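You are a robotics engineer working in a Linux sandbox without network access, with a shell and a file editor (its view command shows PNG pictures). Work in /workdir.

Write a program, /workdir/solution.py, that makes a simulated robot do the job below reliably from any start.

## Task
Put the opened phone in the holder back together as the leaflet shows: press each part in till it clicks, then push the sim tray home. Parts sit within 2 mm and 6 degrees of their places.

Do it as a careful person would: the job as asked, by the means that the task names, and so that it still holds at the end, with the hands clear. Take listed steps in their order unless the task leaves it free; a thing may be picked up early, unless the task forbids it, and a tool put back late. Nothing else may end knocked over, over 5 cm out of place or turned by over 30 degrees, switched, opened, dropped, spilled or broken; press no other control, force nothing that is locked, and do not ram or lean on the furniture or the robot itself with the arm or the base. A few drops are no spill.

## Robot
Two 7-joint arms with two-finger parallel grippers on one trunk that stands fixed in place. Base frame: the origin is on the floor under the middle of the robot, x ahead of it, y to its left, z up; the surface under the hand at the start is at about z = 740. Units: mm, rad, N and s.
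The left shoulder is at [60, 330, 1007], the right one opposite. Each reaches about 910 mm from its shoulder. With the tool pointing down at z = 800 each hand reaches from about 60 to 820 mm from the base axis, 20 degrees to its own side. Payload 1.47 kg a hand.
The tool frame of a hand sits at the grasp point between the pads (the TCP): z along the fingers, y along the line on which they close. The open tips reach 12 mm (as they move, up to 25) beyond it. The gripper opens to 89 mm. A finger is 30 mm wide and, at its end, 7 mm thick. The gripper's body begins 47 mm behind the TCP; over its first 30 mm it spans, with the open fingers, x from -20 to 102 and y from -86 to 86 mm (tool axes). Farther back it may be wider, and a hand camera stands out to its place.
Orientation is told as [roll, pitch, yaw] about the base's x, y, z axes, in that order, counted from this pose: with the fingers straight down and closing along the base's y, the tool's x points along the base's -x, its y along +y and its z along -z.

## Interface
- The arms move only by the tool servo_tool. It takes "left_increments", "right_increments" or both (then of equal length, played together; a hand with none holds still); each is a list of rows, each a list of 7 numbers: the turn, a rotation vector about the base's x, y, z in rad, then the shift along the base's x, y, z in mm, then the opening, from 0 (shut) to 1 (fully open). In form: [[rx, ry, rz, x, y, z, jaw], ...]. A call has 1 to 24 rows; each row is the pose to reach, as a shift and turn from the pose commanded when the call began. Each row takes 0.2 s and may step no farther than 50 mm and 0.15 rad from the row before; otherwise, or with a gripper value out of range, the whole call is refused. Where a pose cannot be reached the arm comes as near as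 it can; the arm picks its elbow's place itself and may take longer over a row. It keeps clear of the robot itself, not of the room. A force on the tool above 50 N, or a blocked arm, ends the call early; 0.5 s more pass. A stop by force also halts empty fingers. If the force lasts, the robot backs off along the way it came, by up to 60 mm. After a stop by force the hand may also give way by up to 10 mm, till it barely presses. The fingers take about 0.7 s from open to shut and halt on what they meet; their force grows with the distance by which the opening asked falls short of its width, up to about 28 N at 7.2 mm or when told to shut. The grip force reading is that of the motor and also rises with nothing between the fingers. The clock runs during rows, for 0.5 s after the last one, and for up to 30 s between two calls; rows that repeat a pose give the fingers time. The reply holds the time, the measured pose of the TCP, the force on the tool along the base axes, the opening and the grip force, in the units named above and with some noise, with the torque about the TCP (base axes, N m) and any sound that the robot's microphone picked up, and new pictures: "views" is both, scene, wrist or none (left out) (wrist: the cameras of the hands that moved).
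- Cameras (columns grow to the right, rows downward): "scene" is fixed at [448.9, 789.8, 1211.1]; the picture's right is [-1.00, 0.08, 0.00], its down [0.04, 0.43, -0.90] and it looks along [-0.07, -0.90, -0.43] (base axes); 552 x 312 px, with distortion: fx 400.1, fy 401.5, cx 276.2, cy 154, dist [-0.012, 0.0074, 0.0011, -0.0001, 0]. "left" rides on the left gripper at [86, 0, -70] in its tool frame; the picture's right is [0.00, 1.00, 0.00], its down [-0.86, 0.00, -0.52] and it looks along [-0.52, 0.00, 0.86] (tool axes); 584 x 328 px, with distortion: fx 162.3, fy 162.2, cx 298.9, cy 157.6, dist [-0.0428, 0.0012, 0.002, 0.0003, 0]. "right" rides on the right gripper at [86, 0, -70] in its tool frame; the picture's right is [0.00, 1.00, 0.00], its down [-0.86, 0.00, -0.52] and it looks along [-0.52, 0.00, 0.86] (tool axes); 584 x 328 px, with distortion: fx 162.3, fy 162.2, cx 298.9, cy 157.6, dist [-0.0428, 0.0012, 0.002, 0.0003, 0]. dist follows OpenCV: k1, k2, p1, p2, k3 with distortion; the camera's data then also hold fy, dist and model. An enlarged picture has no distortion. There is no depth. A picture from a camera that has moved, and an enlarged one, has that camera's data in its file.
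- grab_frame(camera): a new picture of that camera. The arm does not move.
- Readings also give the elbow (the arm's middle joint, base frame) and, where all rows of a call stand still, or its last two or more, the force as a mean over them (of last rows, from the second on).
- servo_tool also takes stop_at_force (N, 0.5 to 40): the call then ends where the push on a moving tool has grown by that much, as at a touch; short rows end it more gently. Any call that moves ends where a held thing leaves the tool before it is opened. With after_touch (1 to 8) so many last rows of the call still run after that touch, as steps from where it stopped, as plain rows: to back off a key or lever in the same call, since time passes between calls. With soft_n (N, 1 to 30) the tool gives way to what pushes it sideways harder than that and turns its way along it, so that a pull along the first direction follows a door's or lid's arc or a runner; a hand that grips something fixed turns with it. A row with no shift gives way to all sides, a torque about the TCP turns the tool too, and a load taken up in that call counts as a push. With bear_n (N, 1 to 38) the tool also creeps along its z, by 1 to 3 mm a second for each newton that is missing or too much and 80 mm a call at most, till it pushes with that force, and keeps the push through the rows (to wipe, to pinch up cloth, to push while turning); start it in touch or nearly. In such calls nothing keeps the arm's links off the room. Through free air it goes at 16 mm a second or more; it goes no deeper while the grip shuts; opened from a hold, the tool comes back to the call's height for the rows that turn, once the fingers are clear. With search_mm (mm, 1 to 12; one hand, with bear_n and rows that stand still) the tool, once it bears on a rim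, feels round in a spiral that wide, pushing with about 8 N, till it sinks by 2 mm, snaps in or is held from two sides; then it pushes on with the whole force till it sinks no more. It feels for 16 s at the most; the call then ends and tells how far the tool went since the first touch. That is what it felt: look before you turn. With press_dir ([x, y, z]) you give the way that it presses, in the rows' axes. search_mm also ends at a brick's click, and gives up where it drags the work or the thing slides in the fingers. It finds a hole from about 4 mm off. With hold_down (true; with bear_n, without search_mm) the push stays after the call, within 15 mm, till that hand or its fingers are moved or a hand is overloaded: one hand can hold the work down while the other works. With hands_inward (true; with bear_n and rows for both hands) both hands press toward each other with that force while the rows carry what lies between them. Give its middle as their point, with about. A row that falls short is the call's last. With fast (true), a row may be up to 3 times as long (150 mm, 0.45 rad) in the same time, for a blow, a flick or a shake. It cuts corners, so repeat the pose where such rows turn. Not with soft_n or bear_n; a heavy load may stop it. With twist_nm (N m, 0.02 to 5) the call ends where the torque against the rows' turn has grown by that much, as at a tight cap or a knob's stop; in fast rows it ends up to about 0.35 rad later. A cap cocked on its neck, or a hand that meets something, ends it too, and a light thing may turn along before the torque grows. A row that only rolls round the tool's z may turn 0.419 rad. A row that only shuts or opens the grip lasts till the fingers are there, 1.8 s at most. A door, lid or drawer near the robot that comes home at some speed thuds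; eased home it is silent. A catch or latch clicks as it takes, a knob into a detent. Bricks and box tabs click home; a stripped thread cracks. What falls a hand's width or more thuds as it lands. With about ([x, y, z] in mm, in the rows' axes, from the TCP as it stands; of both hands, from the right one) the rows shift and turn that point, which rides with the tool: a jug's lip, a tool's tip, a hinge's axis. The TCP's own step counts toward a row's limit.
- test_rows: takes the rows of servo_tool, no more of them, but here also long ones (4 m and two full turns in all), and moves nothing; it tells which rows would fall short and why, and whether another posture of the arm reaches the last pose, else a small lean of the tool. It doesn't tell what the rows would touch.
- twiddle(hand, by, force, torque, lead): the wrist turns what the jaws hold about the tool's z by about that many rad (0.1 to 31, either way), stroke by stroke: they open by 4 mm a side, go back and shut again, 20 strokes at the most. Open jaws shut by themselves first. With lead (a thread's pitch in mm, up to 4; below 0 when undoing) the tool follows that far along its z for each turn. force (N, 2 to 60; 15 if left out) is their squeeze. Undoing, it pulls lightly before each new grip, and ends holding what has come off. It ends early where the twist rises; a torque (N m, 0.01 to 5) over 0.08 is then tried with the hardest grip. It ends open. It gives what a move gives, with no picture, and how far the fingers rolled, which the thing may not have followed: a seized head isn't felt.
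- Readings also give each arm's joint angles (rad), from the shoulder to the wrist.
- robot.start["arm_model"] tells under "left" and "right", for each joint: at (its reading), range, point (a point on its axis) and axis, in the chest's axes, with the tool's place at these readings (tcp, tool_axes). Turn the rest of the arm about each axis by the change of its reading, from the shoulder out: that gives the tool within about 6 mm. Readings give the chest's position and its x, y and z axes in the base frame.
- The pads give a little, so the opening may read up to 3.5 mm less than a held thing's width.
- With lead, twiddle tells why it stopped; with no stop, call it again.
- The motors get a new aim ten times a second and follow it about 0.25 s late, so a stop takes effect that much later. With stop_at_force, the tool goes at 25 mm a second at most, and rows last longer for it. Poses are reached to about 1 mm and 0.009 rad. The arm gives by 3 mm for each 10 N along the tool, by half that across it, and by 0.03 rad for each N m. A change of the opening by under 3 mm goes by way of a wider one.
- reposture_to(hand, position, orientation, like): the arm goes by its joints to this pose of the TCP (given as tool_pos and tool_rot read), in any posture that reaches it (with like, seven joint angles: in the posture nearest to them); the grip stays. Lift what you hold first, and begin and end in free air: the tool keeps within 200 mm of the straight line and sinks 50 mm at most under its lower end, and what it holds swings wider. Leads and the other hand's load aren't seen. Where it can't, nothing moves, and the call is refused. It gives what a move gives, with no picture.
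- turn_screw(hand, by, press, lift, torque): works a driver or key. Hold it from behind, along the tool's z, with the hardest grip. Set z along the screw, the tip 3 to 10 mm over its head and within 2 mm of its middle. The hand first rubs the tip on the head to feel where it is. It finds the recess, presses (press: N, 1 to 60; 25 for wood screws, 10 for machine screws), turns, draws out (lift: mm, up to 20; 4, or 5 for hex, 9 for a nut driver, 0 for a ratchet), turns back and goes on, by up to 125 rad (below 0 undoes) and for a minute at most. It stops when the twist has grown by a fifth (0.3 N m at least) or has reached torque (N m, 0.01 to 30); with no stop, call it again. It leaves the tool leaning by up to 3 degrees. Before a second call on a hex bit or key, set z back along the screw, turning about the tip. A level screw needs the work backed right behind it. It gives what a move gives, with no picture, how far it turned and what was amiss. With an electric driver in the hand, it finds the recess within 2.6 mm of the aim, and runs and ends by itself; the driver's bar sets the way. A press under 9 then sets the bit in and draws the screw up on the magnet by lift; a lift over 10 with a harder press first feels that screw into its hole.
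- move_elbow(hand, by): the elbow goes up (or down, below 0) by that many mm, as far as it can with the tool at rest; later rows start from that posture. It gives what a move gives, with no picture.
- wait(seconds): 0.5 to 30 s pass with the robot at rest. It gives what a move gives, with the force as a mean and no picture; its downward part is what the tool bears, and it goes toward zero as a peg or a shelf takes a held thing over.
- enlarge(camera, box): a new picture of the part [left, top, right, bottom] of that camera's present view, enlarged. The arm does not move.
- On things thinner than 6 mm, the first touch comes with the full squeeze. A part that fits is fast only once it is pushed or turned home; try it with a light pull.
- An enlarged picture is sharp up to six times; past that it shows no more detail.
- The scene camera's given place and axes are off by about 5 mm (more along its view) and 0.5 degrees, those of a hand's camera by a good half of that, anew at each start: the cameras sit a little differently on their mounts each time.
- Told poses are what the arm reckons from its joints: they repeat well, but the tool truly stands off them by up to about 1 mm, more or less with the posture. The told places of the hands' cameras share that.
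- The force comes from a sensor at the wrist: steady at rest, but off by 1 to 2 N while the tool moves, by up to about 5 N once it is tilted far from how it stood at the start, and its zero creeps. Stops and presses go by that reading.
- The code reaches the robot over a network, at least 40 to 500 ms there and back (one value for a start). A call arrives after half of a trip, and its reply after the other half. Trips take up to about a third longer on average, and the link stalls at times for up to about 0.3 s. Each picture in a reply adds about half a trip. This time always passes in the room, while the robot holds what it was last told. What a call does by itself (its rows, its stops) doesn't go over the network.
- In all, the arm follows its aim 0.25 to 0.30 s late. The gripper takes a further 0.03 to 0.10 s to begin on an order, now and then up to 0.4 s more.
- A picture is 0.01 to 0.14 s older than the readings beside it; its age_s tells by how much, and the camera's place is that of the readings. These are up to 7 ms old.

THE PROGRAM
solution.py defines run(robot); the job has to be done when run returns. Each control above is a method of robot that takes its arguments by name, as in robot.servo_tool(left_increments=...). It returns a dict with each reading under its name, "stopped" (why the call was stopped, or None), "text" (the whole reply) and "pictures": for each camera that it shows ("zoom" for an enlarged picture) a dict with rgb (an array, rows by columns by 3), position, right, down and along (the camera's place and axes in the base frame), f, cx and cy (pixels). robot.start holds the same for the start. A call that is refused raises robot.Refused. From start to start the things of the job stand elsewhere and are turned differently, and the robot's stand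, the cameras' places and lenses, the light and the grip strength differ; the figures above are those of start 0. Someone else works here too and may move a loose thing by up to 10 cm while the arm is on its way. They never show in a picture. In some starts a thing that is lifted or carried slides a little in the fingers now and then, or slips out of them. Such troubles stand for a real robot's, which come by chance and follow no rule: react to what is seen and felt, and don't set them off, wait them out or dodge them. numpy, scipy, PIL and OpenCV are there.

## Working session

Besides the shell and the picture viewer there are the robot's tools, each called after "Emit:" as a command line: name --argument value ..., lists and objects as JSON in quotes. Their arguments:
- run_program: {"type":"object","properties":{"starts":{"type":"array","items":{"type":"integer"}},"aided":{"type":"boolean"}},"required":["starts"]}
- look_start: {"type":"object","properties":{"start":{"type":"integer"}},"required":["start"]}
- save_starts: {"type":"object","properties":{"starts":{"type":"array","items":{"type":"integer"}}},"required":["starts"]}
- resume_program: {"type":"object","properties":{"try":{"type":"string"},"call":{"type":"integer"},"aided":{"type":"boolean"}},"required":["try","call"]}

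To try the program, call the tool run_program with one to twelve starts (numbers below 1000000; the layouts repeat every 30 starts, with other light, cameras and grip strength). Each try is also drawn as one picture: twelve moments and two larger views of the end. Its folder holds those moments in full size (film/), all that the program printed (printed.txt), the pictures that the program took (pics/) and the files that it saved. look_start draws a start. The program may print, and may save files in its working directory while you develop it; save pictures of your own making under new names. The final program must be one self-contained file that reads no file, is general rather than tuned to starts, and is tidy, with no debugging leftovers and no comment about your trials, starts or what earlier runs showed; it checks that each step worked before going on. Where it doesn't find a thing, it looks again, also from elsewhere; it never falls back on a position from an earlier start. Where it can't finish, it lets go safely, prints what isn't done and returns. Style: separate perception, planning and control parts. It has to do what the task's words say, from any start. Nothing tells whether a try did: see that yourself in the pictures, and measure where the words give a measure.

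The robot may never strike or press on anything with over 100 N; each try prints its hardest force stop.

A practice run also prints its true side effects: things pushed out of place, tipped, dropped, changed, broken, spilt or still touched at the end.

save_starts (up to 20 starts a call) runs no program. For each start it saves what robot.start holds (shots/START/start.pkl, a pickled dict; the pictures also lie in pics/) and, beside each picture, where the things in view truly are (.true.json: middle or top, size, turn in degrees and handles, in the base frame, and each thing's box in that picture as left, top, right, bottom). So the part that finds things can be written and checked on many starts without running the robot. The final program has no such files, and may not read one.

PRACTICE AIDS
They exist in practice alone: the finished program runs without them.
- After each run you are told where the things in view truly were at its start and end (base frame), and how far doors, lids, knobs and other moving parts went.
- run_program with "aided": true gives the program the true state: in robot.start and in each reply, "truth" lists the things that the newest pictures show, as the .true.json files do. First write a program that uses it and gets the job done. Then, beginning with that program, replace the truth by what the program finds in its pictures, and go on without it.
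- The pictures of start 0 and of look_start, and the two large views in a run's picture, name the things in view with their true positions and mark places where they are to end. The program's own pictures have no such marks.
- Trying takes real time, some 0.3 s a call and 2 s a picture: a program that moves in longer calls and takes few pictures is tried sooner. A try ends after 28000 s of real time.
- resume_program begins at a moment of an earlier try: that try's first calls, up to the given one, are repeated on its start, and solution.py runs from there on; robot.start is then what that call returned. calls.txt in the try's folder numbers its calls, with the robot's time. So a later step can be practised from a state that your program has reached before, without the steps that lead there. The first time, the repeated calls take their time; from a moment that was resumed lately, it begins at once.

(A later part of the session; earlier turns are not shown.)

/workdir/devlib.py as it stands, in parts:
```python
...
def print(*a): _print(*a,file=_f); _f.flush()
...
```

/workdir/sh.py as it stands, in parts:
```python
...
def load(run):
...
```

Emit:
run_program --starts '[210,211,212,213,214,215,216,217,218,219,220,221]'

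```text
start 210: the program ran to its end; ended at 1535 s after 856 calls; force stops 0; side effects: none; picture: runs/047_start210/film.png
truly, at the start (base frame, mm): loaded sim tray middle [342.0, -291.0, 755.0], turned -69.0 degrees; green main board middle [481.0, 265.0, 755.0], turned -80.0 degrees; large silver camera middle [493.0, 196.0, 757.0], turned -80.0 degrees; small gold camera middle [503.0, 142.0, 756.0], turned -80.0 degrees; black earpiece middle [444.0, 131.0, 756.0], turned -80.0 degrees; blue charging board middle [363.0, 243.0, 756.0], turned -80.0 degrees; grey loudspeaker middle [375.0, 175.0, 756.0], turned -80.0 degrees; silver phone battery middle [480.0, -243.0, 756.0], turned -69.0 degrees; orange ribbon link middle [425.0, 234.0, 754.0], turned 10.0 degrees; black board shield middle [398.0, -274.0, 755.0], turned -69.0 degrees; teal back cover middle [468.0, -376.0, 759.0], turned -69.0 degrees; blue small parts mat middle [432.0, 200.0, 747.0], turned -80.0 degrees; opened teal phone middle [460.0, -50.0, 772.0], turned -90.0 degrees; blue large parts mat middle [450.0, -327.0, 750.0], turned -69.0 degrees; phone leaflet middle [788.0, 52.0, 873.0], turned -99.0 degrees
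truly, at the end (base frame, mm): green main board middle [508.0, -60.0, 773.0], turned -90.0 degrees; large silver camera middle [526.0, -24.0, 773.0], turned -89.0 degrees; blue charging board middle [395.0, -45.0, 772.0], turned -91.0 degrees; grey loudspeaker middle [395.0, -73.0, 772.0], turned -90.0 degrees; orange ribbon link middle [447.0, -45.0, 774.0], turned -88.0 degrees; teal back cover middle [460.0, -50.0, 775.0], turned -90.0 degrees; blue large parts mat middle [450.0, -327.0, 750.0], turned -69.0 degrees; blue small parts mat middle [432.0, 200.0, 747.0], turned -80.0 degrees; opened teal phone middle [460.0, -50.0, 772.0], turned -90.0 degrees
The phone is back together.

start 211: the program ran to its end; ended at 928 s after 519 calls; force stops 0; side effects: none; picture: runs/047_start211/film.png
truly, at the start (base frame, mm): loaded sim tray middle [466.0, -288.0, 755.0], turned -70.0 degrees; green main board middle [587.0, 188.0, 755.0], turned -86.0 degrees; large silver camera middle [592.0, 118.0, 757.0], turned -86.0 degrees; blue charging board middle [468.0, 180.0, 756.0], turned -86.0 degrees; grey loudspeaker middle [472.0, 110.0, 756.0], turned -86.0 degrees; silver phone battery middle [605.0, -242.0, 756.0], turned -70.0 degrees; orange ribbon link middle [529.0, 164.0, 754.0], turned 4.0 degrees; black board shield middle [522.0, -272.0, 755.0], turned -70.0 degrees; teal back cover middle [591.0, -374.0, 759.0], turned -70.0 degrees; blue small parts mat middle [531.0, 129.0, 747.0], turned -86.0 degrees; opened teal phone middle [610.0, -100.0, 772.0], turned -90.0 degrees; blue large parts mat middle [574.0, -326.0, 750.0], turned -70.0 degrees
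truly, at the end (base frame, mm): green main board middle [658.0, -110.0, 773.0], turned -90.0 degrees; large silver camera middle [676.0, -74.0, 773.0], turned -90.0 degrees; blue charging board middle [545.0, -95.0, 772.0], turned -91.0 degrees; grey loudspeaker middle [545.0, -123.0, 772.0], turned -90.0 degrees; orange ribbon link middle [597.0, -95.0, 774.0], turned -90.0 degrees; teal back cover middle [610.0, -100.0, 775.0], turned -90.0 degrees; blue large parts mat middle [574.0, -326.0, 750.0], turned -70.0 degrees; blue small parts mat middle [531.0, 129.0, 747.0], turned -86.0 degrees; opened teal phone middle [610.0, -100.0, 772.0], turned -90.0 degrees
The phone is back together.

start 212: the program ran to its end; ended at 1425 s after 920 calls; force stops 0; side effects: none; picture: runs/047_start212/film.png
truly, at the start (base frame, mm): loaded sim tray middle [445.0, -224.0, 755.0], turned -82.0 degrees; green main board middle [601.0, 227.0, 755.0], turned -85.0 degrees; large silver camera middle [607.0, 158.0, 757.0], turned -85.0 degrees; small gold camera middle [611.0, 103.0, 756.0], turned -85.0 degrees; blue charging board middle [481.0, 218.0, 756.0], turned -85.0 degrees; grey loudspeaker middle [487.0, 148.0, 756.0], turned -85.0 degrees; silver phone battery middle [590.0, -209.0, 756.0], turned -82.0 degrees; orange ribbon link middle [543.0, 203.0, 754.0], turned 5.0 degrees; black board shield middle [503.0, -221.0, 755.0], turned -82.0 degrees; teal back cover middle [549.0, -336.0, 759.0], turned -82.0 degrees; blue small parts mat middle [546.0, 168.0, 747.0], turned -85.0 degrees; opened teal phone middle [610.0, -50.0, 772.0], turned -90.0 degrees; blue large parts mat middle [542.0, -284.0, 750.0], turned -82.0 degrees
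truly, at the end (base frame, mm): loaded sim tray middle [445.0, -224.0, 755.0], turned -82.0 degrees; green main board middle [658.0, -60.0, 773.0], turned -90.0 degrees; large silver camera middle [676.0, -24.0, 773.0], turned -90.0 degrees; small gold camera middle [657.0, -24.0, 773.0], turned -91.0 degrees; black earpiece middle [682.0, -59.0, 772.0], turned -91.0 degrees; round vibration motor middle [545.0, -22.0, 772.0], turned -92.0 degrees; blue charging board middle [545.0, -45.0, 772.0], turned -91.0 degrees; grey loudspeaker middle [545.0, -73.0, 772.0], turned -91.0 degrees; silver phone battery middle [598.0, -50.0, 772.0], turned -90.0 degrees; orange ribbon link middle [597.0, -45.0, 774.0], turned -76.0 degrees; black board shield middle [503.0, -221.0, 755.0], turned -82.0 degrees; teal back cover middle [549.0, -336.0, 759.0], turned -82.0 degrees; blue large parts mat middle [542.0, -284.0, 750.0], turned -82.0 degrees; blue small parts mat middle [546.0, 168.0, 747.0], turned -85.0 degrees; opened teal phone middle [610.0, -50.0, 772.0], turned -90.0 degrees
Stopped at the ribbon: it sits askew. Not done: ribbon, shield, cover, sim tray.

start 213: the program ran to its end; ended at 887 s after 533 calls; force stops 0; side effects: none; picture: runs/047_start213/film.png
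truly, at the start (base frame, mm): loaded sim tray middle [363.0, -233.0, 755.0], turned -77.0 degrees; green main board middle [629.0, 203.0, 755.0], turned -106.0 degrees; large silver camera middle [610.0, 136.0, 757.0], turned -106.0 degrees; small gold camera middle [594.0, 83.0, 756.0], turned -106.0 degrees; black earpiece middle [536.0, 100.0, 756.0], turned -106.0 degrees; blue charging board middle [514.0, 237.0, 756.0], turned -106.0 degrees; grey loudspeaker middle [494.0, 170.0, 756.0], turned -106.0 degrees; silver phone battery middle [506.0, -204.0, 756.0], turned -77.0 degrees; orange ribbon link middle [566.0, 201.0, 754.0], turned -16.0 degrees; black board shield middle [421.0, -224.0, 755.0], turned -77.0 degrees; teal back cover middle [477.0, -334.0, 759.0], turned -77.0 degrees; opened teal phone middle [510.0, -50.0, 772.0], turned -90.0 degrees; blue large parts mat middle [465.0, -283.0, 750.0], turned -77.0 degrees; blue small parts mat middle [556.0, 167.0, 747.0], turned -106.0 degrees
truly, at the end (base frame, mm): loaded sim tray middle [557.0, -73.0, 771.0], turned -90.0 degrees; green main board middle [557.0, -60.0, 773.0], turned -89.0 degrees; large silver camera middle [576.0, -24.0, 773.0], turned -92.0 degrees; small gold camera middle [556.0, -24.0, 773.0], turned -90.0 degrees; blue charging board middle [444.0, -45.0, 772.0], turned -90.0 degrees; grey loudspeaker middle [444.0, -73.0, 772.0], turned -90.0 degrees; orange ribbon link middle [497.0, -45.0, 774.0], turned -90.0 degrees; teal back cover middle [510.0, -50.0, 775.0], turned -90.0 degrees; blue large parts mat middle [465.0, -283.0, 750.0], turned -77.0 degrees; blue small parts mat middle [556.0, 167.0, 747.0], turned -106.0 degrees; opened teal phone middle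 [510.0, -50.0, 772.0], turned -90.0 degrees
The phone is back together.

start 214: the program ran to its end; ended at 912 s after 512 calls; force stops 0; side effects: none; picture: runs/047_start214/film.png
truly, at the start (base frame, mm): loaded sim tray middle [528.0, -233.0, 755.0], turned -89.0 degrees; green main board middle [684.0, 164.0, 755.0], turned -90.0 degrees; large silver camera middle [684.0, 94.0, 757.0], turned -90.0 degrees; small gold camera middle [685.0, 39.0, 756.0], turned -90.0 degrees; black earpiece middle [625.0, 38.0, 756.0], turned -90.0 degrees; blue charging board middle [564.0, 163.0, 756.0], turned -90.0 degrees; grey loudspeaker middle [564.0, 93.0, 756.0], turned -90.0 degrees; silver phone battery middle [674.0, -234.0, 756.0], turned -89.0 degrees; orange ribbon link middle [624.0, 143.0, 754.0], turned 0.0 degrees; black board shield middle [586.0, -236.0, 755.0], turned -89.0 degrees; teal back cover middle [618.0, -355.0, 759.0], turned -89.0 degrees; blue small parts mat middle [624.0, 108.0, 747.0], turned -90.0 degrees; opened teal phone middle [560.0, -100.0, 772.0], turned -90.0 degrees
truly, at the end (base frame, mm): green main board middle [607.0, -110.0, 773.0], turned -90.0 degrees; large silver camera middle [626.0, -74.0, 773.0], turned -90.0 degrees; small gold camera middle [606.0, -74.0, 773.0], turned -90.0 degrees; blue charging board middle [494.0, -95.0, 772.0], turned -90.0 degrees; grey loudspeaker middle [494.0, -123.0, 772.0], turned -89.0 degrees; orange ribbon link middle [546.0, -95.0, 774.0], turned -89.0 degrees; teal back cover middle [560.0, -100.0, 775.0], turned -90.0 degrees; blue large parts mat middle [617.0, -303.0, 750.0], turned -89.0 degrees; opened teal phone middle [560.0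, -100.0, 772.0], turned -90.0 degrees; blue small parts mat middle [624.0, 108.0, 747.0], turned -90.0 degrees; phone leaflet middle [886.0, -173.0, 873.0], turned -86.0 degrees
The phone is back together.

start 215: the program ran to its end; ended at 958 s after 502 calls; force stops 0; side effects: none; picture: runs/047_start215/film.png
truly, at the start (base frame, mm): loaded sim tray middle [499.0, -191.0, 755.0], turned -111.0 degrees; green main board middle [683.0, 204.0, 755.0], turned -120.0 degrees; large silver camera middle [649.0, 143.0, 757.0], turned -120.0 degrees; small gold camera middle [621.0, 95.0, 756.0], turned -120.0 degrees; black earpiece middle [569.0, 125.0, 756.0], turned -120.0 degrees; round vibration motor middle [517.0, 155.0, 756.0], turned -120.0 degrees; blue charging board middle [579.0, 263.0, 756.0], turned -120.0 degrees; grey loudspeaker middle [545.0, 203.0, 756.0], turned -120.0 degrees; silver phone battery middle [634.0, -246.0, 756.0], turned -111.0 degrees; orange ribbon link middle [621.0, 216.0, 754.0], turned -30.0 degrees; black board shield middle [552.0, -215.0, 755.0], turned -111.0 degrees; teal back cover middle [538.0, -338.0, 759.0], turned -111.0 degrees; opened teal phone middle [510.0, -50.0, 772.0], turned -90.0 degrees; blue large parts mat middle [556.0, -289.0, 750.0], turned -111.0 degrees; blue small parts mat middle [604.0, 186.0, 747.0], turned -120.0 degrees
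truly, at the end (base frame, mm): loaded sim tray middle [558.0, -73.0, 771.0], turned -90.0 degrees; green main board middle [558.0, -59.0, 773.0], turned -90.0 degrees; large silver camera middle [576.0, -24.0, 773.0], turned -88.0 degrees; small gold camera middle [557.0, -24.0, 773.0], turned -89.0 degrees; blue charging board middle [445.0, -45.0, 772.0], turned -91.0 degrees; grey loudspeaker middle [445.0, -73.0, 772.0], turned -90.0 degrees; orange ribbon link middle [497.0, -45.0, 774.0], turned -89.0 degrees; teal back cover middle [510.0, -50.0, 775.0], turned -90.0 degrees; blue large parts mat middle [556.0, -289.0, 750.0], turned -111.0 degrees; blue small parts mat middle [604.0, 186.0, 747.0], turned -120.0 degrees; opened teal phone middle [510.0, -50.0, 772.0], turned -90.0 degrees
The phone is back together.

start 216: the program ran to its end; ended at 918 s after 528 calls; force stops 0; side effects: none; picture: runs/047_start216/film.png
truly, at the start (base frame, mm): loaded sim tray middle [417.0, -297.0, 755.0], turned -58.0 degrees; green main board middle [640.0, 216.0, 755.0], turned -86.0 degrees; large silver camera middle [645.0, 146.0, 757.0], turned -86.0 degrees; small gold camera middle [650.0, 92.0, 756.0], turned -86.0 degrees; black earpiece middle [590.0, 87.0, 756.0], turned -86.0 degrees; blue charging board middle [520.0, 207.0, 756.0], turned -86.0 degrees; grey loudspeaker middle [526.0, 137.0, 756.0], turned -86.0 degrees; silver phone battery middle [543.0, -223.0, 756.0], turned -58.0 degrees; orange ribbon link middle [582.0, 192.0, 754.0], turned 4.0 degrees; black board shield middle [468.0, -270.0, 755.0], turned -58.0 degrees; teal back cover middle [557.0, -356.0, 759.0], turned -58.0 degrees; opened teal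 phone middle [510.0, -50.0, 772.0], turned -90.0 degrees; blue small parts mat middle [584.0, 157.0, 747.0], turned -86.0 degrees; blue large parts mat middle [530.0, -312.0, 750.0], turned -58.0 degrees
truly, at the end (base frame, mm): loaded sim tray middle [557.0, -73.0, 771.0], turned -90.0 degrees; green main board middle [557.0, -59.0, 773.0], turned -90.0 degrees; large silver camera middle [576.0, -24.0, 773.0], turned -90.0 degrees; small gold camera middle [556.0, -24.0, 773.0], turned -87.0 degrees; blue charging board middle [444.0, -45.0, 772.0], turned -90.0 degrees; grey loudspeaker middle [444.0, -73.0, 772.0], turned -92.0 degrees; orange ribbon link middle [496.0, -45.0, 774.0], turned -92.0 degrees; teal back cover middle [510.0, -50.0, 775.0], turned -90.0 degrees; blue large parts mat middle [530.0, -312.0, 750.0], turned -58.0 degrees; blue small parts mat middle [584.0, 157.0, 747.0], turned -86.0 degrees; opened teal phone middle [510.0, -50.0, 772.0], turned -90.0 degrees
The phone is back together.

start 217: the program ran to its end; ended at 1079 s after 641 calls; force stops 0; side effects: none; picture: runs/047_start217/film.png
truly, at the start (base frame, mm): loaded sim tray middle [500.0, -275.0, 755.0], turned -94.0 degrees; green main board middle [638.0, 153.0, 755.0], turned -93.0 degrees; large silver camera middle [635.0, 83.0, 757.0], turned -93.0 degrees; small gold camera middle [632.0, 28.0, 756.0], turned -93.0 degrees; black earpiece middle [572.0, 31.0, 756.0], turned -93.0 degrees; blue charging board middle [519.0, 159.0, 756.0], turned -93.0 degrees; grey loudspeaker middle [515.0, 89.0, 756.0], turned -93.0 degrees; silver phone battery middle [645.0, -289.0, 756.0], turned -94.0 degrees; orange ribbon link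 middle [577.0, 136.0, 754.0], turned -3.0 degrees; black board shield middle [557.0, -283.0, 755.0], turned -94.0 degrees; teal back cover middle [579.0, -405.0, 759.0], turned -94.0 degrees; blue small parts mat middle [576.0, 101.0, 747.0], turned -93.0 degrees; opened teal phone middle [610.0, -100.0, 772.0], turned -90.0 degrees
truly, at the end (base frame, mm): green main board middle [657.0, -110.0, 773.0], turned -91.0 degrees; large silver camera middle [676.0, -74.0, 773.0], turned -91.0 degrees; small gold camera middle [656.0, -74.0, 773.0], turned -87.0 degrees; blue charging board middle [544.0, -95.0, 772.0], turned -90.0 degrees; grey loudspeaker middle [544.0, -123.0, 772.0], turned -90.0 degrees; orange ribbon link middle [596.0, -95.0, 774.0], turned -87.0 degrees; teal back cover middle [610.0, -100.0, 775.0], turned -90.0 degrees; blue large parts mat middle [582.0, -353.0, 750.0], turned -94.0 degrees; opened teal phone middle [610.0, -100.0, 772.0], turned -90.0 degrees; blue small parts mat middle [576.0, 101.0, 747.0], turned -93.0 degrees
The phone is back together.

start 218: the program ran to its end; ended at 2085 s after 1158 calls; force stops 0; side effects: none; picture: runs/047_start218/film.png
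truly, at the start (base frame, mm): loaded sim tray middle [538.0, -231.0, 755.0], turned -99.0 degrees; green main board middle [634.0, 193.0, 755.0], turned -116.0 degrees; large silver camera middle [604.0, 130.0, 757.0], turned -116.0 degrees; small gold camera middle [580.0, 80.0, 756.0], turned -116.0 degrees; black earpiece middle [526.0, 106.0, 756.0], turned -116.0 degrees; blue charging board middle [526.0, 245.0, 756.0], turned -116.0 degrees; grey loudspeaker middle [496.0, 182.0, 756.0], turned -116.0 degrees; silver phone battery middle [681.0, -259.0, 756.0], turned -99.0 degrees; orange ribbon link middle [571.0, 201.0, 754.0], turned -26.0 degrees; black board shield middle [594.0, -245.0, 755.0], turned -99.0 degrees; teal back cover middle [604.0, -368.0, 759.0], turned -99.0 degrees; opened teal phone middle [560.0, -50.0, 772.0], turned -90.0 degrees; blue large parts mat middle [613.0, -317.0, 750.0], turned -99.0 degrees; blue small parts mat middle [556.0, 170.0, 747.0], turned -116.0 degrees
truly, at the end (base frame, mm): loaded sim tray middle [608.0, -73.0, 771.0], turned -90.0 degrees; green main board middle [608.0, -59.0, 773.0], turned -91.0 degrees; large silver camera middle [626.0, -24.0, 773.0], turned -90.0 degrees; small gold camera middle [607.0, -24.0, 773.0], turned -89.0 degrees; blue charging board middle [495.0, -45.0, 772.0], turned -90.0 degrees; grey loudspeaker middle [495.0, -73.0, 772.0], turned -91.0 degrees; orange ribbon link middle [547.0, -45.0, 774.0], turned -90.0 degrees; teal back cover middle [558.0, -49.0, 774.0], turned -90.0 degrees; blue large parts mat middle [614.0, -320.0, 750.0], turned -99.0 degrees; blue small parts mat middle [556.0, 169.0, 747.0], turned -116.0 degrees; opened teal phone middle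 [560.0, -49.0, 772.0], turned -90.0 degrees
The phone is back together.

start 219: the program ran to its end; ended at 944 s after 511 calls; force stops 0; side effects: none; picture: runs/047_start219/film.png
truly, at the start (base frame, mm): loaded sim tray middle [496.0, -306.0, 755.0], turned -74.0 degrees; green main board middle [642.0, 190.0, 755.0], turned -63.0 degrees; large silver camera middle [673.0, 127.0, 757.0], turned -63.0 degrees; small gold camera middle [698.0, 78.0, 756.0], turned -63.0 degrees; black earpiece middle [645.0, 51.0, 756.0], turned -63.0 degrees; blue charging board middle [535.0, 135.0, 756.0], turned -63.0 degrees; grey loudspeaker middle [567.0, 73.0, 756.0], turned -63.0 degrees; silver phone battery middle [638.0, -271.0, 756.0], turned -74.0 degrees; orange ribbon link middle [597.0, 145.0, 754.0], turned 27.0 degrees; black board shield middle [553.0, -295.0, 755.0], turned -74.0 degrees; teal back cover middle [615.0, -402.0, 759.0], turned -74.0 degrees; blue small parts mat middle [613.0, 113.0, 747.0], turned -63.0 degrees; opened teal phone middle [560.0, -150.0, 772.0], turned -90.0 degrees; blue large parts mat middle [600.0, -352.0, 750.0], turned -74.0 degrees
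truly, at the end (base frame, mm): green main board middle [608.0, -159.0, 773.0], turned -90.0 degrees; large silver camera middle [626.0, -124.0, 773.0], turned -89.0 degrees; blue charging board middle [495.0, -145.0, 772.0], turned -91.0 degrees; grey loudspeaker middle [495.0, -173.0, 772.0], turned -90.0 degrees; silver phone battery middle [548.0, -150.0, 772.0], turned -90.0 degrees; orange ribbon link middle [547.0, -145.0, 774.0], turned -90.0 degrees; teal back cover middle [560.0, -149.0, 775.0], turned -90.0 degrees; blue large parts mat middle [600.0, -352.0, 750.0], turned -74.0 degrees; opened teal phone middle [560.0, -149.0, 772.0], turned -90.0 degrees; blue small parts mat middle [613.0, 113.0, 747.0], turned -63.0 degrees
The phone is back together.

start 220: the program ran to its end; ended at 1156 s after 523 calls; force stops 0; side effects: none; picture: runs/047_start220/film.png
truly, at the start (base frame, mm): loaded sim tray middle [494.0, -186.0, 755.0], turned -91.0 degrees; green main board middle [565.0, 208.0, 755.0], turned -80.0 degrees; large silver camera middle [577.0, 139.0, 757.0], turned -80.0 degrees; small gold camera middle [587.0, 85.0, 756.0], turned -80.0 degrees; blue charging board middle [447.0, 188.0, 756.0], turned -80.0 degrees; grey loudspeaker middle [459.0, 119.0, 756.0], turned -80.0 degrees; silver phone battery middle [640.0, -192.0, 756.0], turned -91.0 degrees; orange ribbon link middle [510.0, 178.0, 754.0], turned 10.0 degrees; black board shield middle [552.0, -191.0, 755.0], turned -91.0 degrees; teal back cover middle [580.0, -311.0, 759.0], turned -91.0 degrees; blue small parts mat middle [516.0, 144.0, 747.0], turned -80.0 degrees; opened teal phone middle [560.0, -50.0, 772.0], turned -90.0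 degrees; blue large parts mat middle [581.0, -259.0, 750.0], turned -91.0 degrees
truly, at the end (base frame, mm): loaded sim tray middle [494.0, -186.0, 755.0], turned -91.0 degrees; green main board middle [608.0, -60.0, 773.0], turned -89.0 degrees; large silver camera middle [626.0, -25.0, 773.0], turned -90.0 degrees; small gold camera middle [607.0, -25.0, 773.0], turned -91.0 degrees; black earpiece middle [632.0, -59.0, 772.0], turned -91.0 degrees; blue charging board middle [447.0, 188.0, 756.0], turned -80.0 degrees; grey loudspeaker middle [459.0, 119.0, 756.0], turned -80.0 degrees; silver phone battery middle [640.0, -192.0, 756.0], turned -91.0 degrees; orange ribbon link middle [510.0, 178.0, 754.0], turned 10.0 degrees; black board shield middle [552.0, -191.0, 755.0], turned -91.0 degrees; teal back cover middle [580.0, -311.0, 759.0], turned -91.0 degrees; blue large parts mat middle [581.0, -259.0, 750.0], turned -91.0 degrees; blue small parts mat middle [516.0, 144.0, 747.0], turned -80.0 degrees; opened teal phone middle [560.0, -50.0, 772.0], turned -90.0 degrees; phone leaflet middle [857.0, -135.0, 873.0], turned -89.0 degrees
Stopped at the vibration motor: it is nowhere to be seen. Not done: vibration motor, charging board, loudspeaker, battery, ribbon, shield, cover, sim tray.

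start 221: the program ran to its end; ended at 1016 s after 560 calls; force stops 0; side effects: none; picture: runs/047_start221/film.png
truly, at the start (base frame, mm): loaded sim tray middle [548.0, -181.0, 755.0], turned -86.0 degrees; green main board middle [679.0, 177.0, 755.0], turned -119.0 degrees; large silver camera middle [645.0, 116.0, 757.0], turned -119.0 degrees; small gold camera middle [619.0, 68.0, 756.0], turned -119.0 degrees; black earpiece middle [566.0, 97.0, 756.0], turned -119.0 degrees; round vibration motor middle [514.0, 126.0, 756.0], turned -119.0 degrees; blue charging board middle [574.0, 236.0, 756.0], turned -119.0 degrees; grey loudspeaker middle [540.0, 175.0, 756.0], turned -119.0 degrees; silver phone battery middle [694.0, -175.0, 756.0], turned -86.0 degrees; orange ribbon link middle [617.0, 189.0, 754.0], turned -29.0 degrees; black board shield middle [606.0, -181.0, 755.0], turned -86.0 degrees; teal back cover middle [643.0, -299.0, 759.0], turned -86.0 degrees; opened teal phone middle [560.0, -50.0, 772.0], turned -90.0 degrees; blue large parts mat middle [640.0, -247.0, 750.0], turned -86.0 degrees; blue small parts mat middle [600.0, 159.0, 747.0], turned -119.0 degrees
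truly, at the end (base frame, mm): loaded sim tray middle [607.0, -73.0, 771.0], turned -90.0 degrees; green main board middle [607.0, -59.0, 773.0], turned -89.0 degrees; large silver camera middle [626.0, -24.0, 773.0], turned -90.0 degrees; small gold camera middle [606.0, -24.0, 773.0], turned -92.0 degrees; blue charging board middle [494.0, -45.0, 772.0], turned -90.0 degrees; grey loudspeaker middle [494.0, -73.0, 772.0], turned -90.0 degrees; silver phone battery middle [547.0, -49.0, 772.0], turned -90.0 degrees; orange ribbon link middle [547.0, -45.0, 774.0], turned -91.0 degrees; teal back cover middle [560.0, -49.0, 775.0], turned -90.0 degrees; blue large parts mat middle [640.0, -247.0, 750.0], turned -86.0 degrees; blue small parts mat middle [600.0, 159.0, 747.0], turned -119.0 degrees; opened teal phone middle [560.0, -49.0, 772.0], turned -90.0 degrees
The phone is back together.
```

```bash
cd /workdir
ls runs/047_start218 runs/047_start218/film; ls runs/047_start218/pics | wc -l; head -20 runs/047_start218/calls.txt; grep -c . runs/047_start218/calls.txt; cat st.py dg.sh part.sh
```

```text
runs/047_start218:
calls.txt
film
film.png
pics
printed.txt
solution.py

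runs/047_start218/film:
00_0s.png
01_57s.png
02_119s.png
03_189s.png
04_302s.png
05_465s.png
06_716s.png
07_883s.png
08_1088s.png
09_1349s.png
10_1748s.png
11_2085s.png
328
1 2.3 s reposture_to
2 3.6 s servo_tool
3 6.2 s reposture_to
4 7.5 s servo_tool
5 12.1 s servo_tool
6 12.3 s grab_frame
7 14.9 s servo_tool
8 15.1 s enlarge
9 20.4 s servo_tool
10 20.6 s enlarge
11 24.2 s servo_tool
12 24.4 s enlarge
13 27.6 s servo_tool
14 27.8 s enlarge
15 30.7 s servo_tool
16 31.8 s servo_tool
17 33.1 s servo_tool
18 36.4 s servo_tool
19 37.9 s servo_tool
20 39.1 s servo_tool
1158
import sys,glob,re,os
# compact per-run digest of notes: st.py RUNPREFIX [max lines per run]
for d in sorted(glob.glob(f'runs/{sys.argv[1]}*')):
    print('##',d[5:]); part=''; n=0
    for l in open(d+'/notes.txt'):
        l=l.strip()
        if l.startswith('====='): part=l[6:].rsplit(' ',1)[0]; continue
        m=re.search(r'\[([^\]]*)\] s([\d.]+) c([\d.]+)',l); show=False
        if m:
            v=[float(x) for x in m[1].split()]; s,c=float(m[2]),float(m[3])
            show=(s<.55 or c<.5 and not l.startswith('in hand')) and not (l.startswith('approach') and s>.5)
            if l.startswith('in phone'): show|=max(abs(v[0]),abs(v[1]))>1.3 or abs(v[5])>2.5 and 'motor' not in l or max(abs(v[3]),abs(v[4]))>5
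            if l.startswith('in hand'): show|=max(map(abs,v[:3]))>2 or abs(v[5])>4
            if l.startswith('approach'):
                show|=max(map(abs,v[:3]))>1.8
                j=re.findall(r'\[([^\]]*)\]',l)[1].split(); show|=float(j[1])<0.1 or abs(float(j[0]))>2
            if l.startswith(('inspect','before')): show|=max(map(abs,v[:2]))>4
        if l.startswith(('TROUBLE','RETRY','*')) or l.startswith('!') and l!='! heard: snap' or l.startswith('press') and not l.startswith(('press 3','press 5')): show=True
        if l.startswith('* overhang'): show=0.3<abs(float(l.split()[3]))<10
        if l.startswith(('suspect','confirm','* both')): show=False
        if l.startswith('pushed'): show=abs(float(l.split()[1]))>.6
        if show:
            n+=1
            if n<=int((sys.argv+[8])[2]): print('  ',part[:9],'|',re.sub(r' +',' ',l).replace('; the commanded pose is now the measured one','')[:230 if l[0]=='*' else 120])
# digest: dg.sh RUNPREFIX [maxlines] [extra exclude]
for d in runs/$1*; do echo "## $d"; grep -av "^inspect\|^felt\|^before\|^suspect\|^hunt\|^confirm\|^approach\|^\* both\|^grip\|pinch short\|^down\|^in hand\|^survey\|^phone\|on purpose\|^press\|^tray\|^slot\|^floor${3:+\\|$3}" $d/notes.txt | sed 's/  */ /g; s/\[ /[/g; s/; the commanded pose is now the measured one//; s/.foot_top.*//; s/\(\.[0-9]\)[0-9]/\1/g' | uniq -c | sed 's/^ *1 //' | cut -c1-125 | head -${2:-40}; done
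awk -v p="===== $2" 'index($0,p)==1{on=1;print;next} /^=====/{on=0} on' runs/$1/notes.txt | grep -v "${3:-^inspect\|^felt\|^before}" | sed 's/  */ /g; s/; the commanded pose is now the measured one//' | cut -c1-${4:-110}
```

View /workdir/runs/047_start218/film.png

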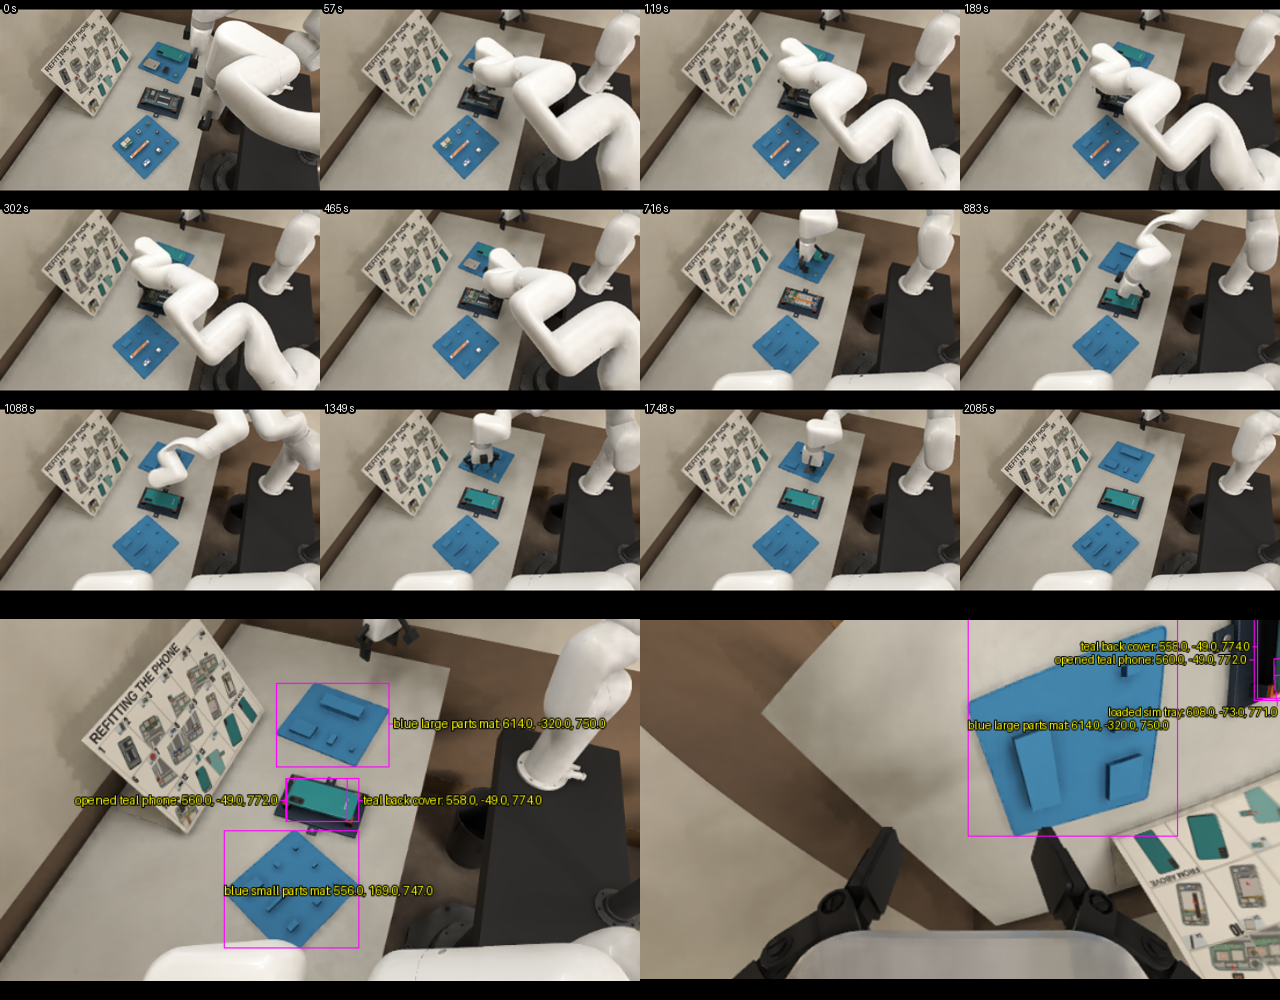

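```bash
cd /workdir; cat mont.py; ls runs/047_start212/pics | tail -5; for s in 212 220 218 210; do ls runs/047_start$s/pics/*.png | wc -l; done; cat runs/047_start212/pics/$(ls runs/047_start212/pics | tail -2 | head -1) | head -c 700
```

```text
import sys,cv2,numpy as np
def mont(files,cols,out,rot=False,scale=1):
    ims=[cv2.imread(f) if isinstance(f,str) else f for f in files]
    h=max(i.shape[0] for i in ims); w=max(i.shape[1] for i in ims)
    ims=[cv2.copyMakeBorder(i[::-1,::-1] if rot else i,0,h-i.shape[0]+2,0,w-i.shape[1]+2,cv2.BORDER_CONSTANT) for i in ims]
    while len(ims)%cols: ims.append(ims[0]*0)
    m=np.vstack([np.hstack(ims[i:i+cols]) for i in range(0,len(ims),cols)])
    if scale!=1: m=cv2.resize(m,None,fx=scale,fy=scale,interpolation=cv2.INTER_CUBIC if scale>1 else cv2.INTER_AREA)
    cv2.imwrite(out,m)
if __name__=='__main__':
    mont(sys.argv[5:],int(sys.argv[2]),sys.argv[1],sys.argv[3]=='r',float(sys.argv[4]))
971_zoom.png
978_zoom.json
978_zoom.png
979_zoom.json
979_zoom.png
207
147
164
182
{"position": [509.6, -46.5, 898.8], "right": [-0.0041, 1.0, 0.0012], "down": [0.8527, 0.0028, 0.5225], "along": [0.5225, 0.0032, -0.8527], "f": 479.3, "cx": 295.7, "cy": 172.1, "age_s": 0.086}
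```

```bash
cd /workdir; cd runs/047_start212/pics; ls *.png | tail -120 | tr '\n' ' '; python /workdir/mont.py /workdir/pics/a.png 4 n 0.6 $(ls *.png | tail -110 | head -24)
```

```text
472_zoom.png 473_zoom.png 481_zoom.png 482_zoom.png 491_zoom.png 492_zoom.png 500_zoom.png 501_zoom.png 508_zoom.png 509_zoom.png 512_zoom.png 514_zoom.png 516_zoom.png 518_zoom.png 522_zoom.png 530_zoom.png 532_zoom.png 534_zoom.png 536_zoom.png 545_zoom.png 546_zoom.png 554_zoom.png 555_zoom.png 563_zoom.png 564_zoom.png 572_zoom.png 573_zoom.png 586_zoom.png 587_zoom.png 590_zoom.png 591_zoom.png 599_zoom.png 600_zoom.png 608_zoom.png 609_zoom.png 618_zoom.png 619_zoom.png 627_zoom.png 628_zoom.png 640_zoom.png 641_zoom.png 644_zoom.png 646_zoom.png 648_zoom.png 651_zoom.png 655_zoom.png 663_zoom.png 666_zoom.png 670_zoom.png 672_zoom.png 681_zoom.png 682_zoom.png 691_zoom.png 692_zoom.png 700_zoom.png 701_zoom.png 709_zoom.png 710_zoom.png 723_zoom.png 724_zoom.png 727_zoom.png 728_zoom.png 736_zoom.png 737_zoom.png 745_zoom.png 746_zoom.png 754_zoom.png 755_zoom.png 763_zoom.png 764_zoom.png 777_zoom.png 778_zoom.png 781_zoom.png 784_zoom.png 786_zoom.png 788_zoom.png 793_zoom.png 801_zoom.png 804_zoom.png 807_zoom.png 810_zoom.png 818_zoom.png 819_zoom.png 827_zoom.png 828_zoom.png 837_zoom.png 838_zoom.png 846_zoom.png 847_zoom.png 856_zoom.png 857_zoom.png 860_zoom.png 861_zoom.png 869_zoom.png 870_zoom.png 879_zoom.png 880_zoom.png 888_zoom.png 889_zoom.png 897_zoom.png 898_zoom.png 911_zoom.png 912_zoom.png 915_zoom.png 918_zoom.png 920_zoom.png 922_zoom.png 926_zoom.png 933_zoom.png 934_zoom.png 942_zoom.png 943_zoom.png 952_zoom.png 953_zoom.png 961_zoom.png 962_zoom.png 970_zoom.png 971_zoom.png 978_zoom.png 979_zoom.png 
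```

View /workdir/pics/a.png

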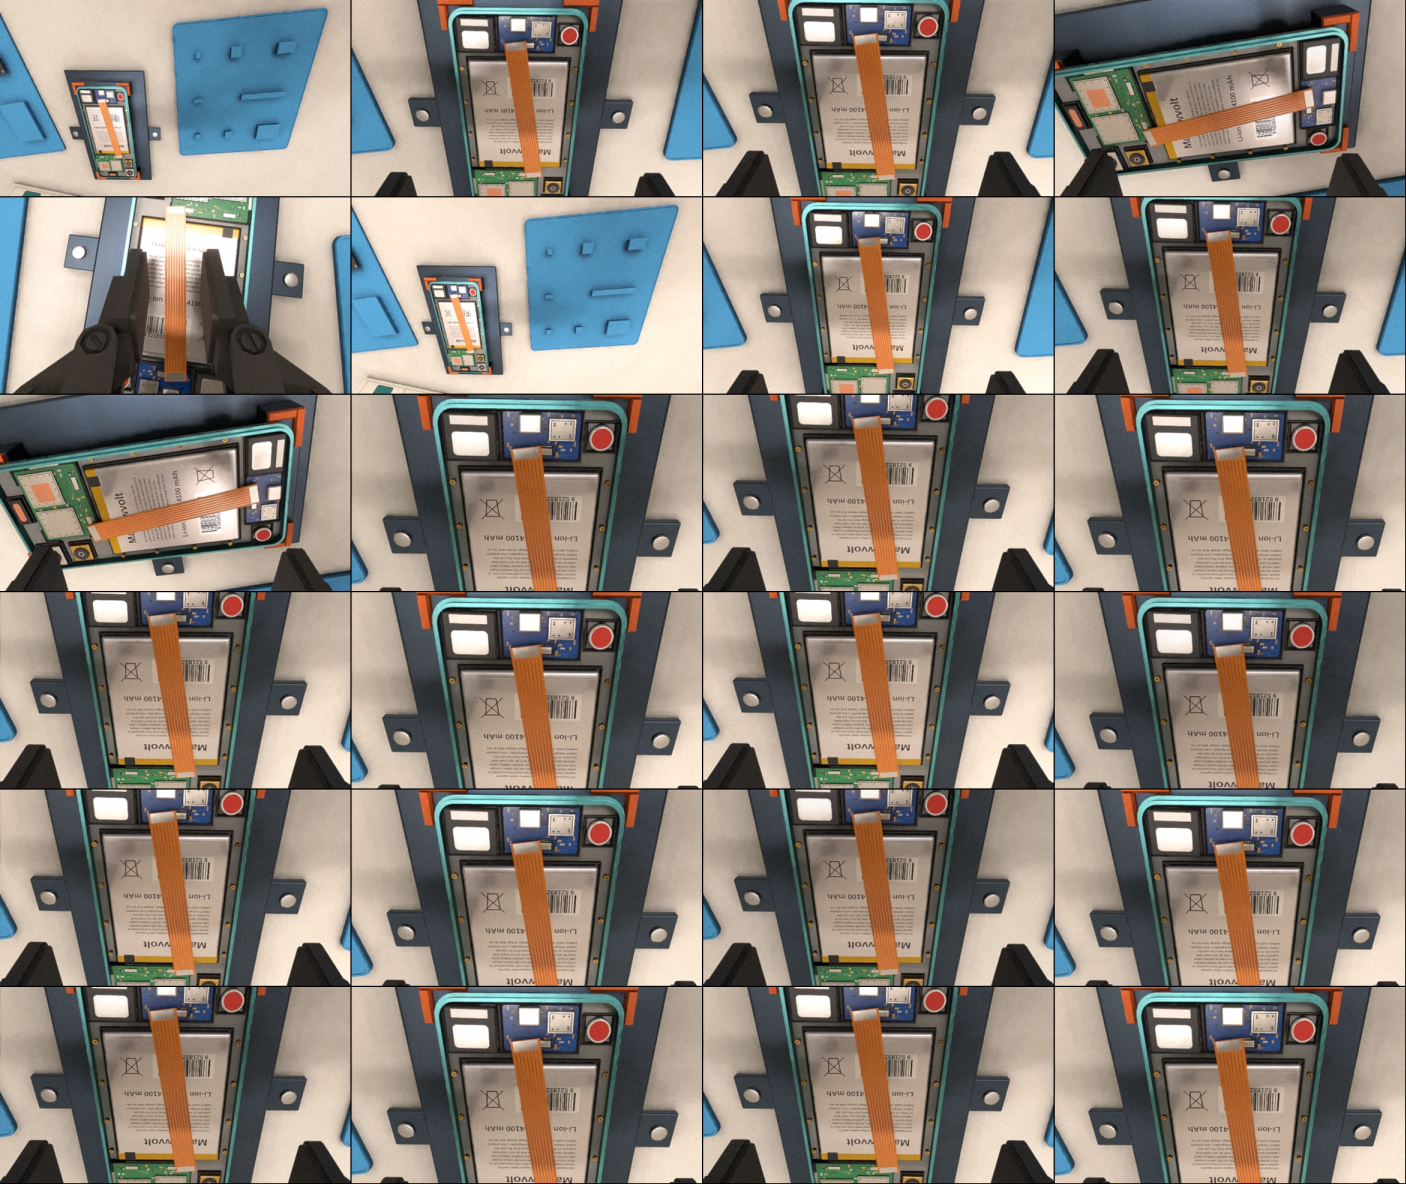

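```bash
cd /workdir; cd runs/047_start212/pics; ls *.png | tail -135 | head -16 | tr '\n' ' '; python /workdir/mont.py /workdir/pics/a.png 4 n 0.6 $(ls *.png | tail -135 | head -16); cd ../../047_start220/pics; ls *.png | tail -108 | head -28| tr '\n' ' '; python /workdir/mont.py /workdir/pics/b.png 4 n 0.6 $(ls *.png | tail -108 | head -28); grep -h -A8 '"orange ribbon' /workdir/shots/0/pics/*left*.true.json | head -c 600; python - <<'EOF'
import json,glob
for f in glob.glob('/workdir/shots/0/pics/*left*.true.json'):
    t=json.load(open(f)); t=t if isinstance(t,list) else t.get('things',t)
    for x in t: print(x['name'],x.get('size'),x.get('foot_top_z'))
EOF
```

```text
398_zoom.png 404_zoom.png 405_zoom.png 415_zoom.png 416_zoom.png 424_zoom.png 425_zoom.png 434_zoom.png 435_zoom.png 443_zoom.png 444_zoom.png 457_zoom.png 458_zoom.png 461_zoom.png 462_zoom.png 472_zoom.png 205_zoom.png 212_zoom.png 213_zoom.png 222_zoom.png 223_zoom.png 232_zoom.png 241_zoom.png 245_zoom.png 250_zoom.png 251_zoom.png 265_zoom.png 267_zoom.png 269_zoom.png 272_zoom.png 274_zoom.png 281_zoom.png 284_zoom.png 286_zoom.png 288_zoom.png 296_zoom.png 298_zoom.png 300_zoom.png 302_zoom.png 304_zoom.png 312_zoom.png 314_zoom.png 316_zoom.png 318_zoom.png {"time_s": 0.0, "things": [{"name": "loaded sim tray", "centre": [342.0, -291.0, 755.0], "size": [27.0, 15.0, 1.0], "yaw": -69.0, "tilt": 0, "foot_top_z": [754.0, 755.0], "box": [19, 48, 35, 65]}, {"name": "green main board", "centre": [481.0, 265.0, 755.0], "size": [46.0, 33.0, 2.0], "yaw": -80.0, "tilt": 0, "foot_top_z": [754.0, 756.0], "box": [308, 110, 333, 130]}, {"name": "large silver camera", "centre": [493.0, 196.0, 757.0], "size": [15.0, 15.0, 5.0], "yaw": -80.0, "tilt": 0, "foot_top_z": [754.0, 759.0], "box": [281, 121, 291, 131]},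 {"name": "small gold camera", "centre": [503.0, 142.loaded sim tray [27.0, 15.0, 1.0] [754.0, 755.0]
green main board [46.0, 33.0, 2.0] [754.0, 756.0]
large silver camera [15.0, 15.0, 5.0] [754.0, 759.0]
small gold camera [12.0, 12.0, 5.0] [754.0, 759.0]
black earpiece [16.0, 7.0, 4.0] [754.0, 758.0]
blue charging board [30.0, 18.0, 4.0] [754.0, 758.0]
grey loudspeaker [20.0, 18.0, 5.0] [754.0, 759.0]
silver phone battery [58.0, 78.0, 4.0] [754.0, 758.0]
orange ribbon link [12.0, 98.0, 2.0] [753.0, 754.0]
black board shield [44.0, 32.0, 1.0] [754.0, 755.0]
teal back cover [75.0, 158.0, 4.0] [757.0, 761.0]
blue small parts mat [210.0, 200.0, 14.0] [740.0, 754.0]
opened teal phone [75.0, 158.0, 7.0] [768.0, 775.0]
blue large parts mat [230.0, 240.0, 20.0] [740.0, 760.0]
phone leaflet [420.0, 193.0, 265.0] [740.0, 1005.0]
```

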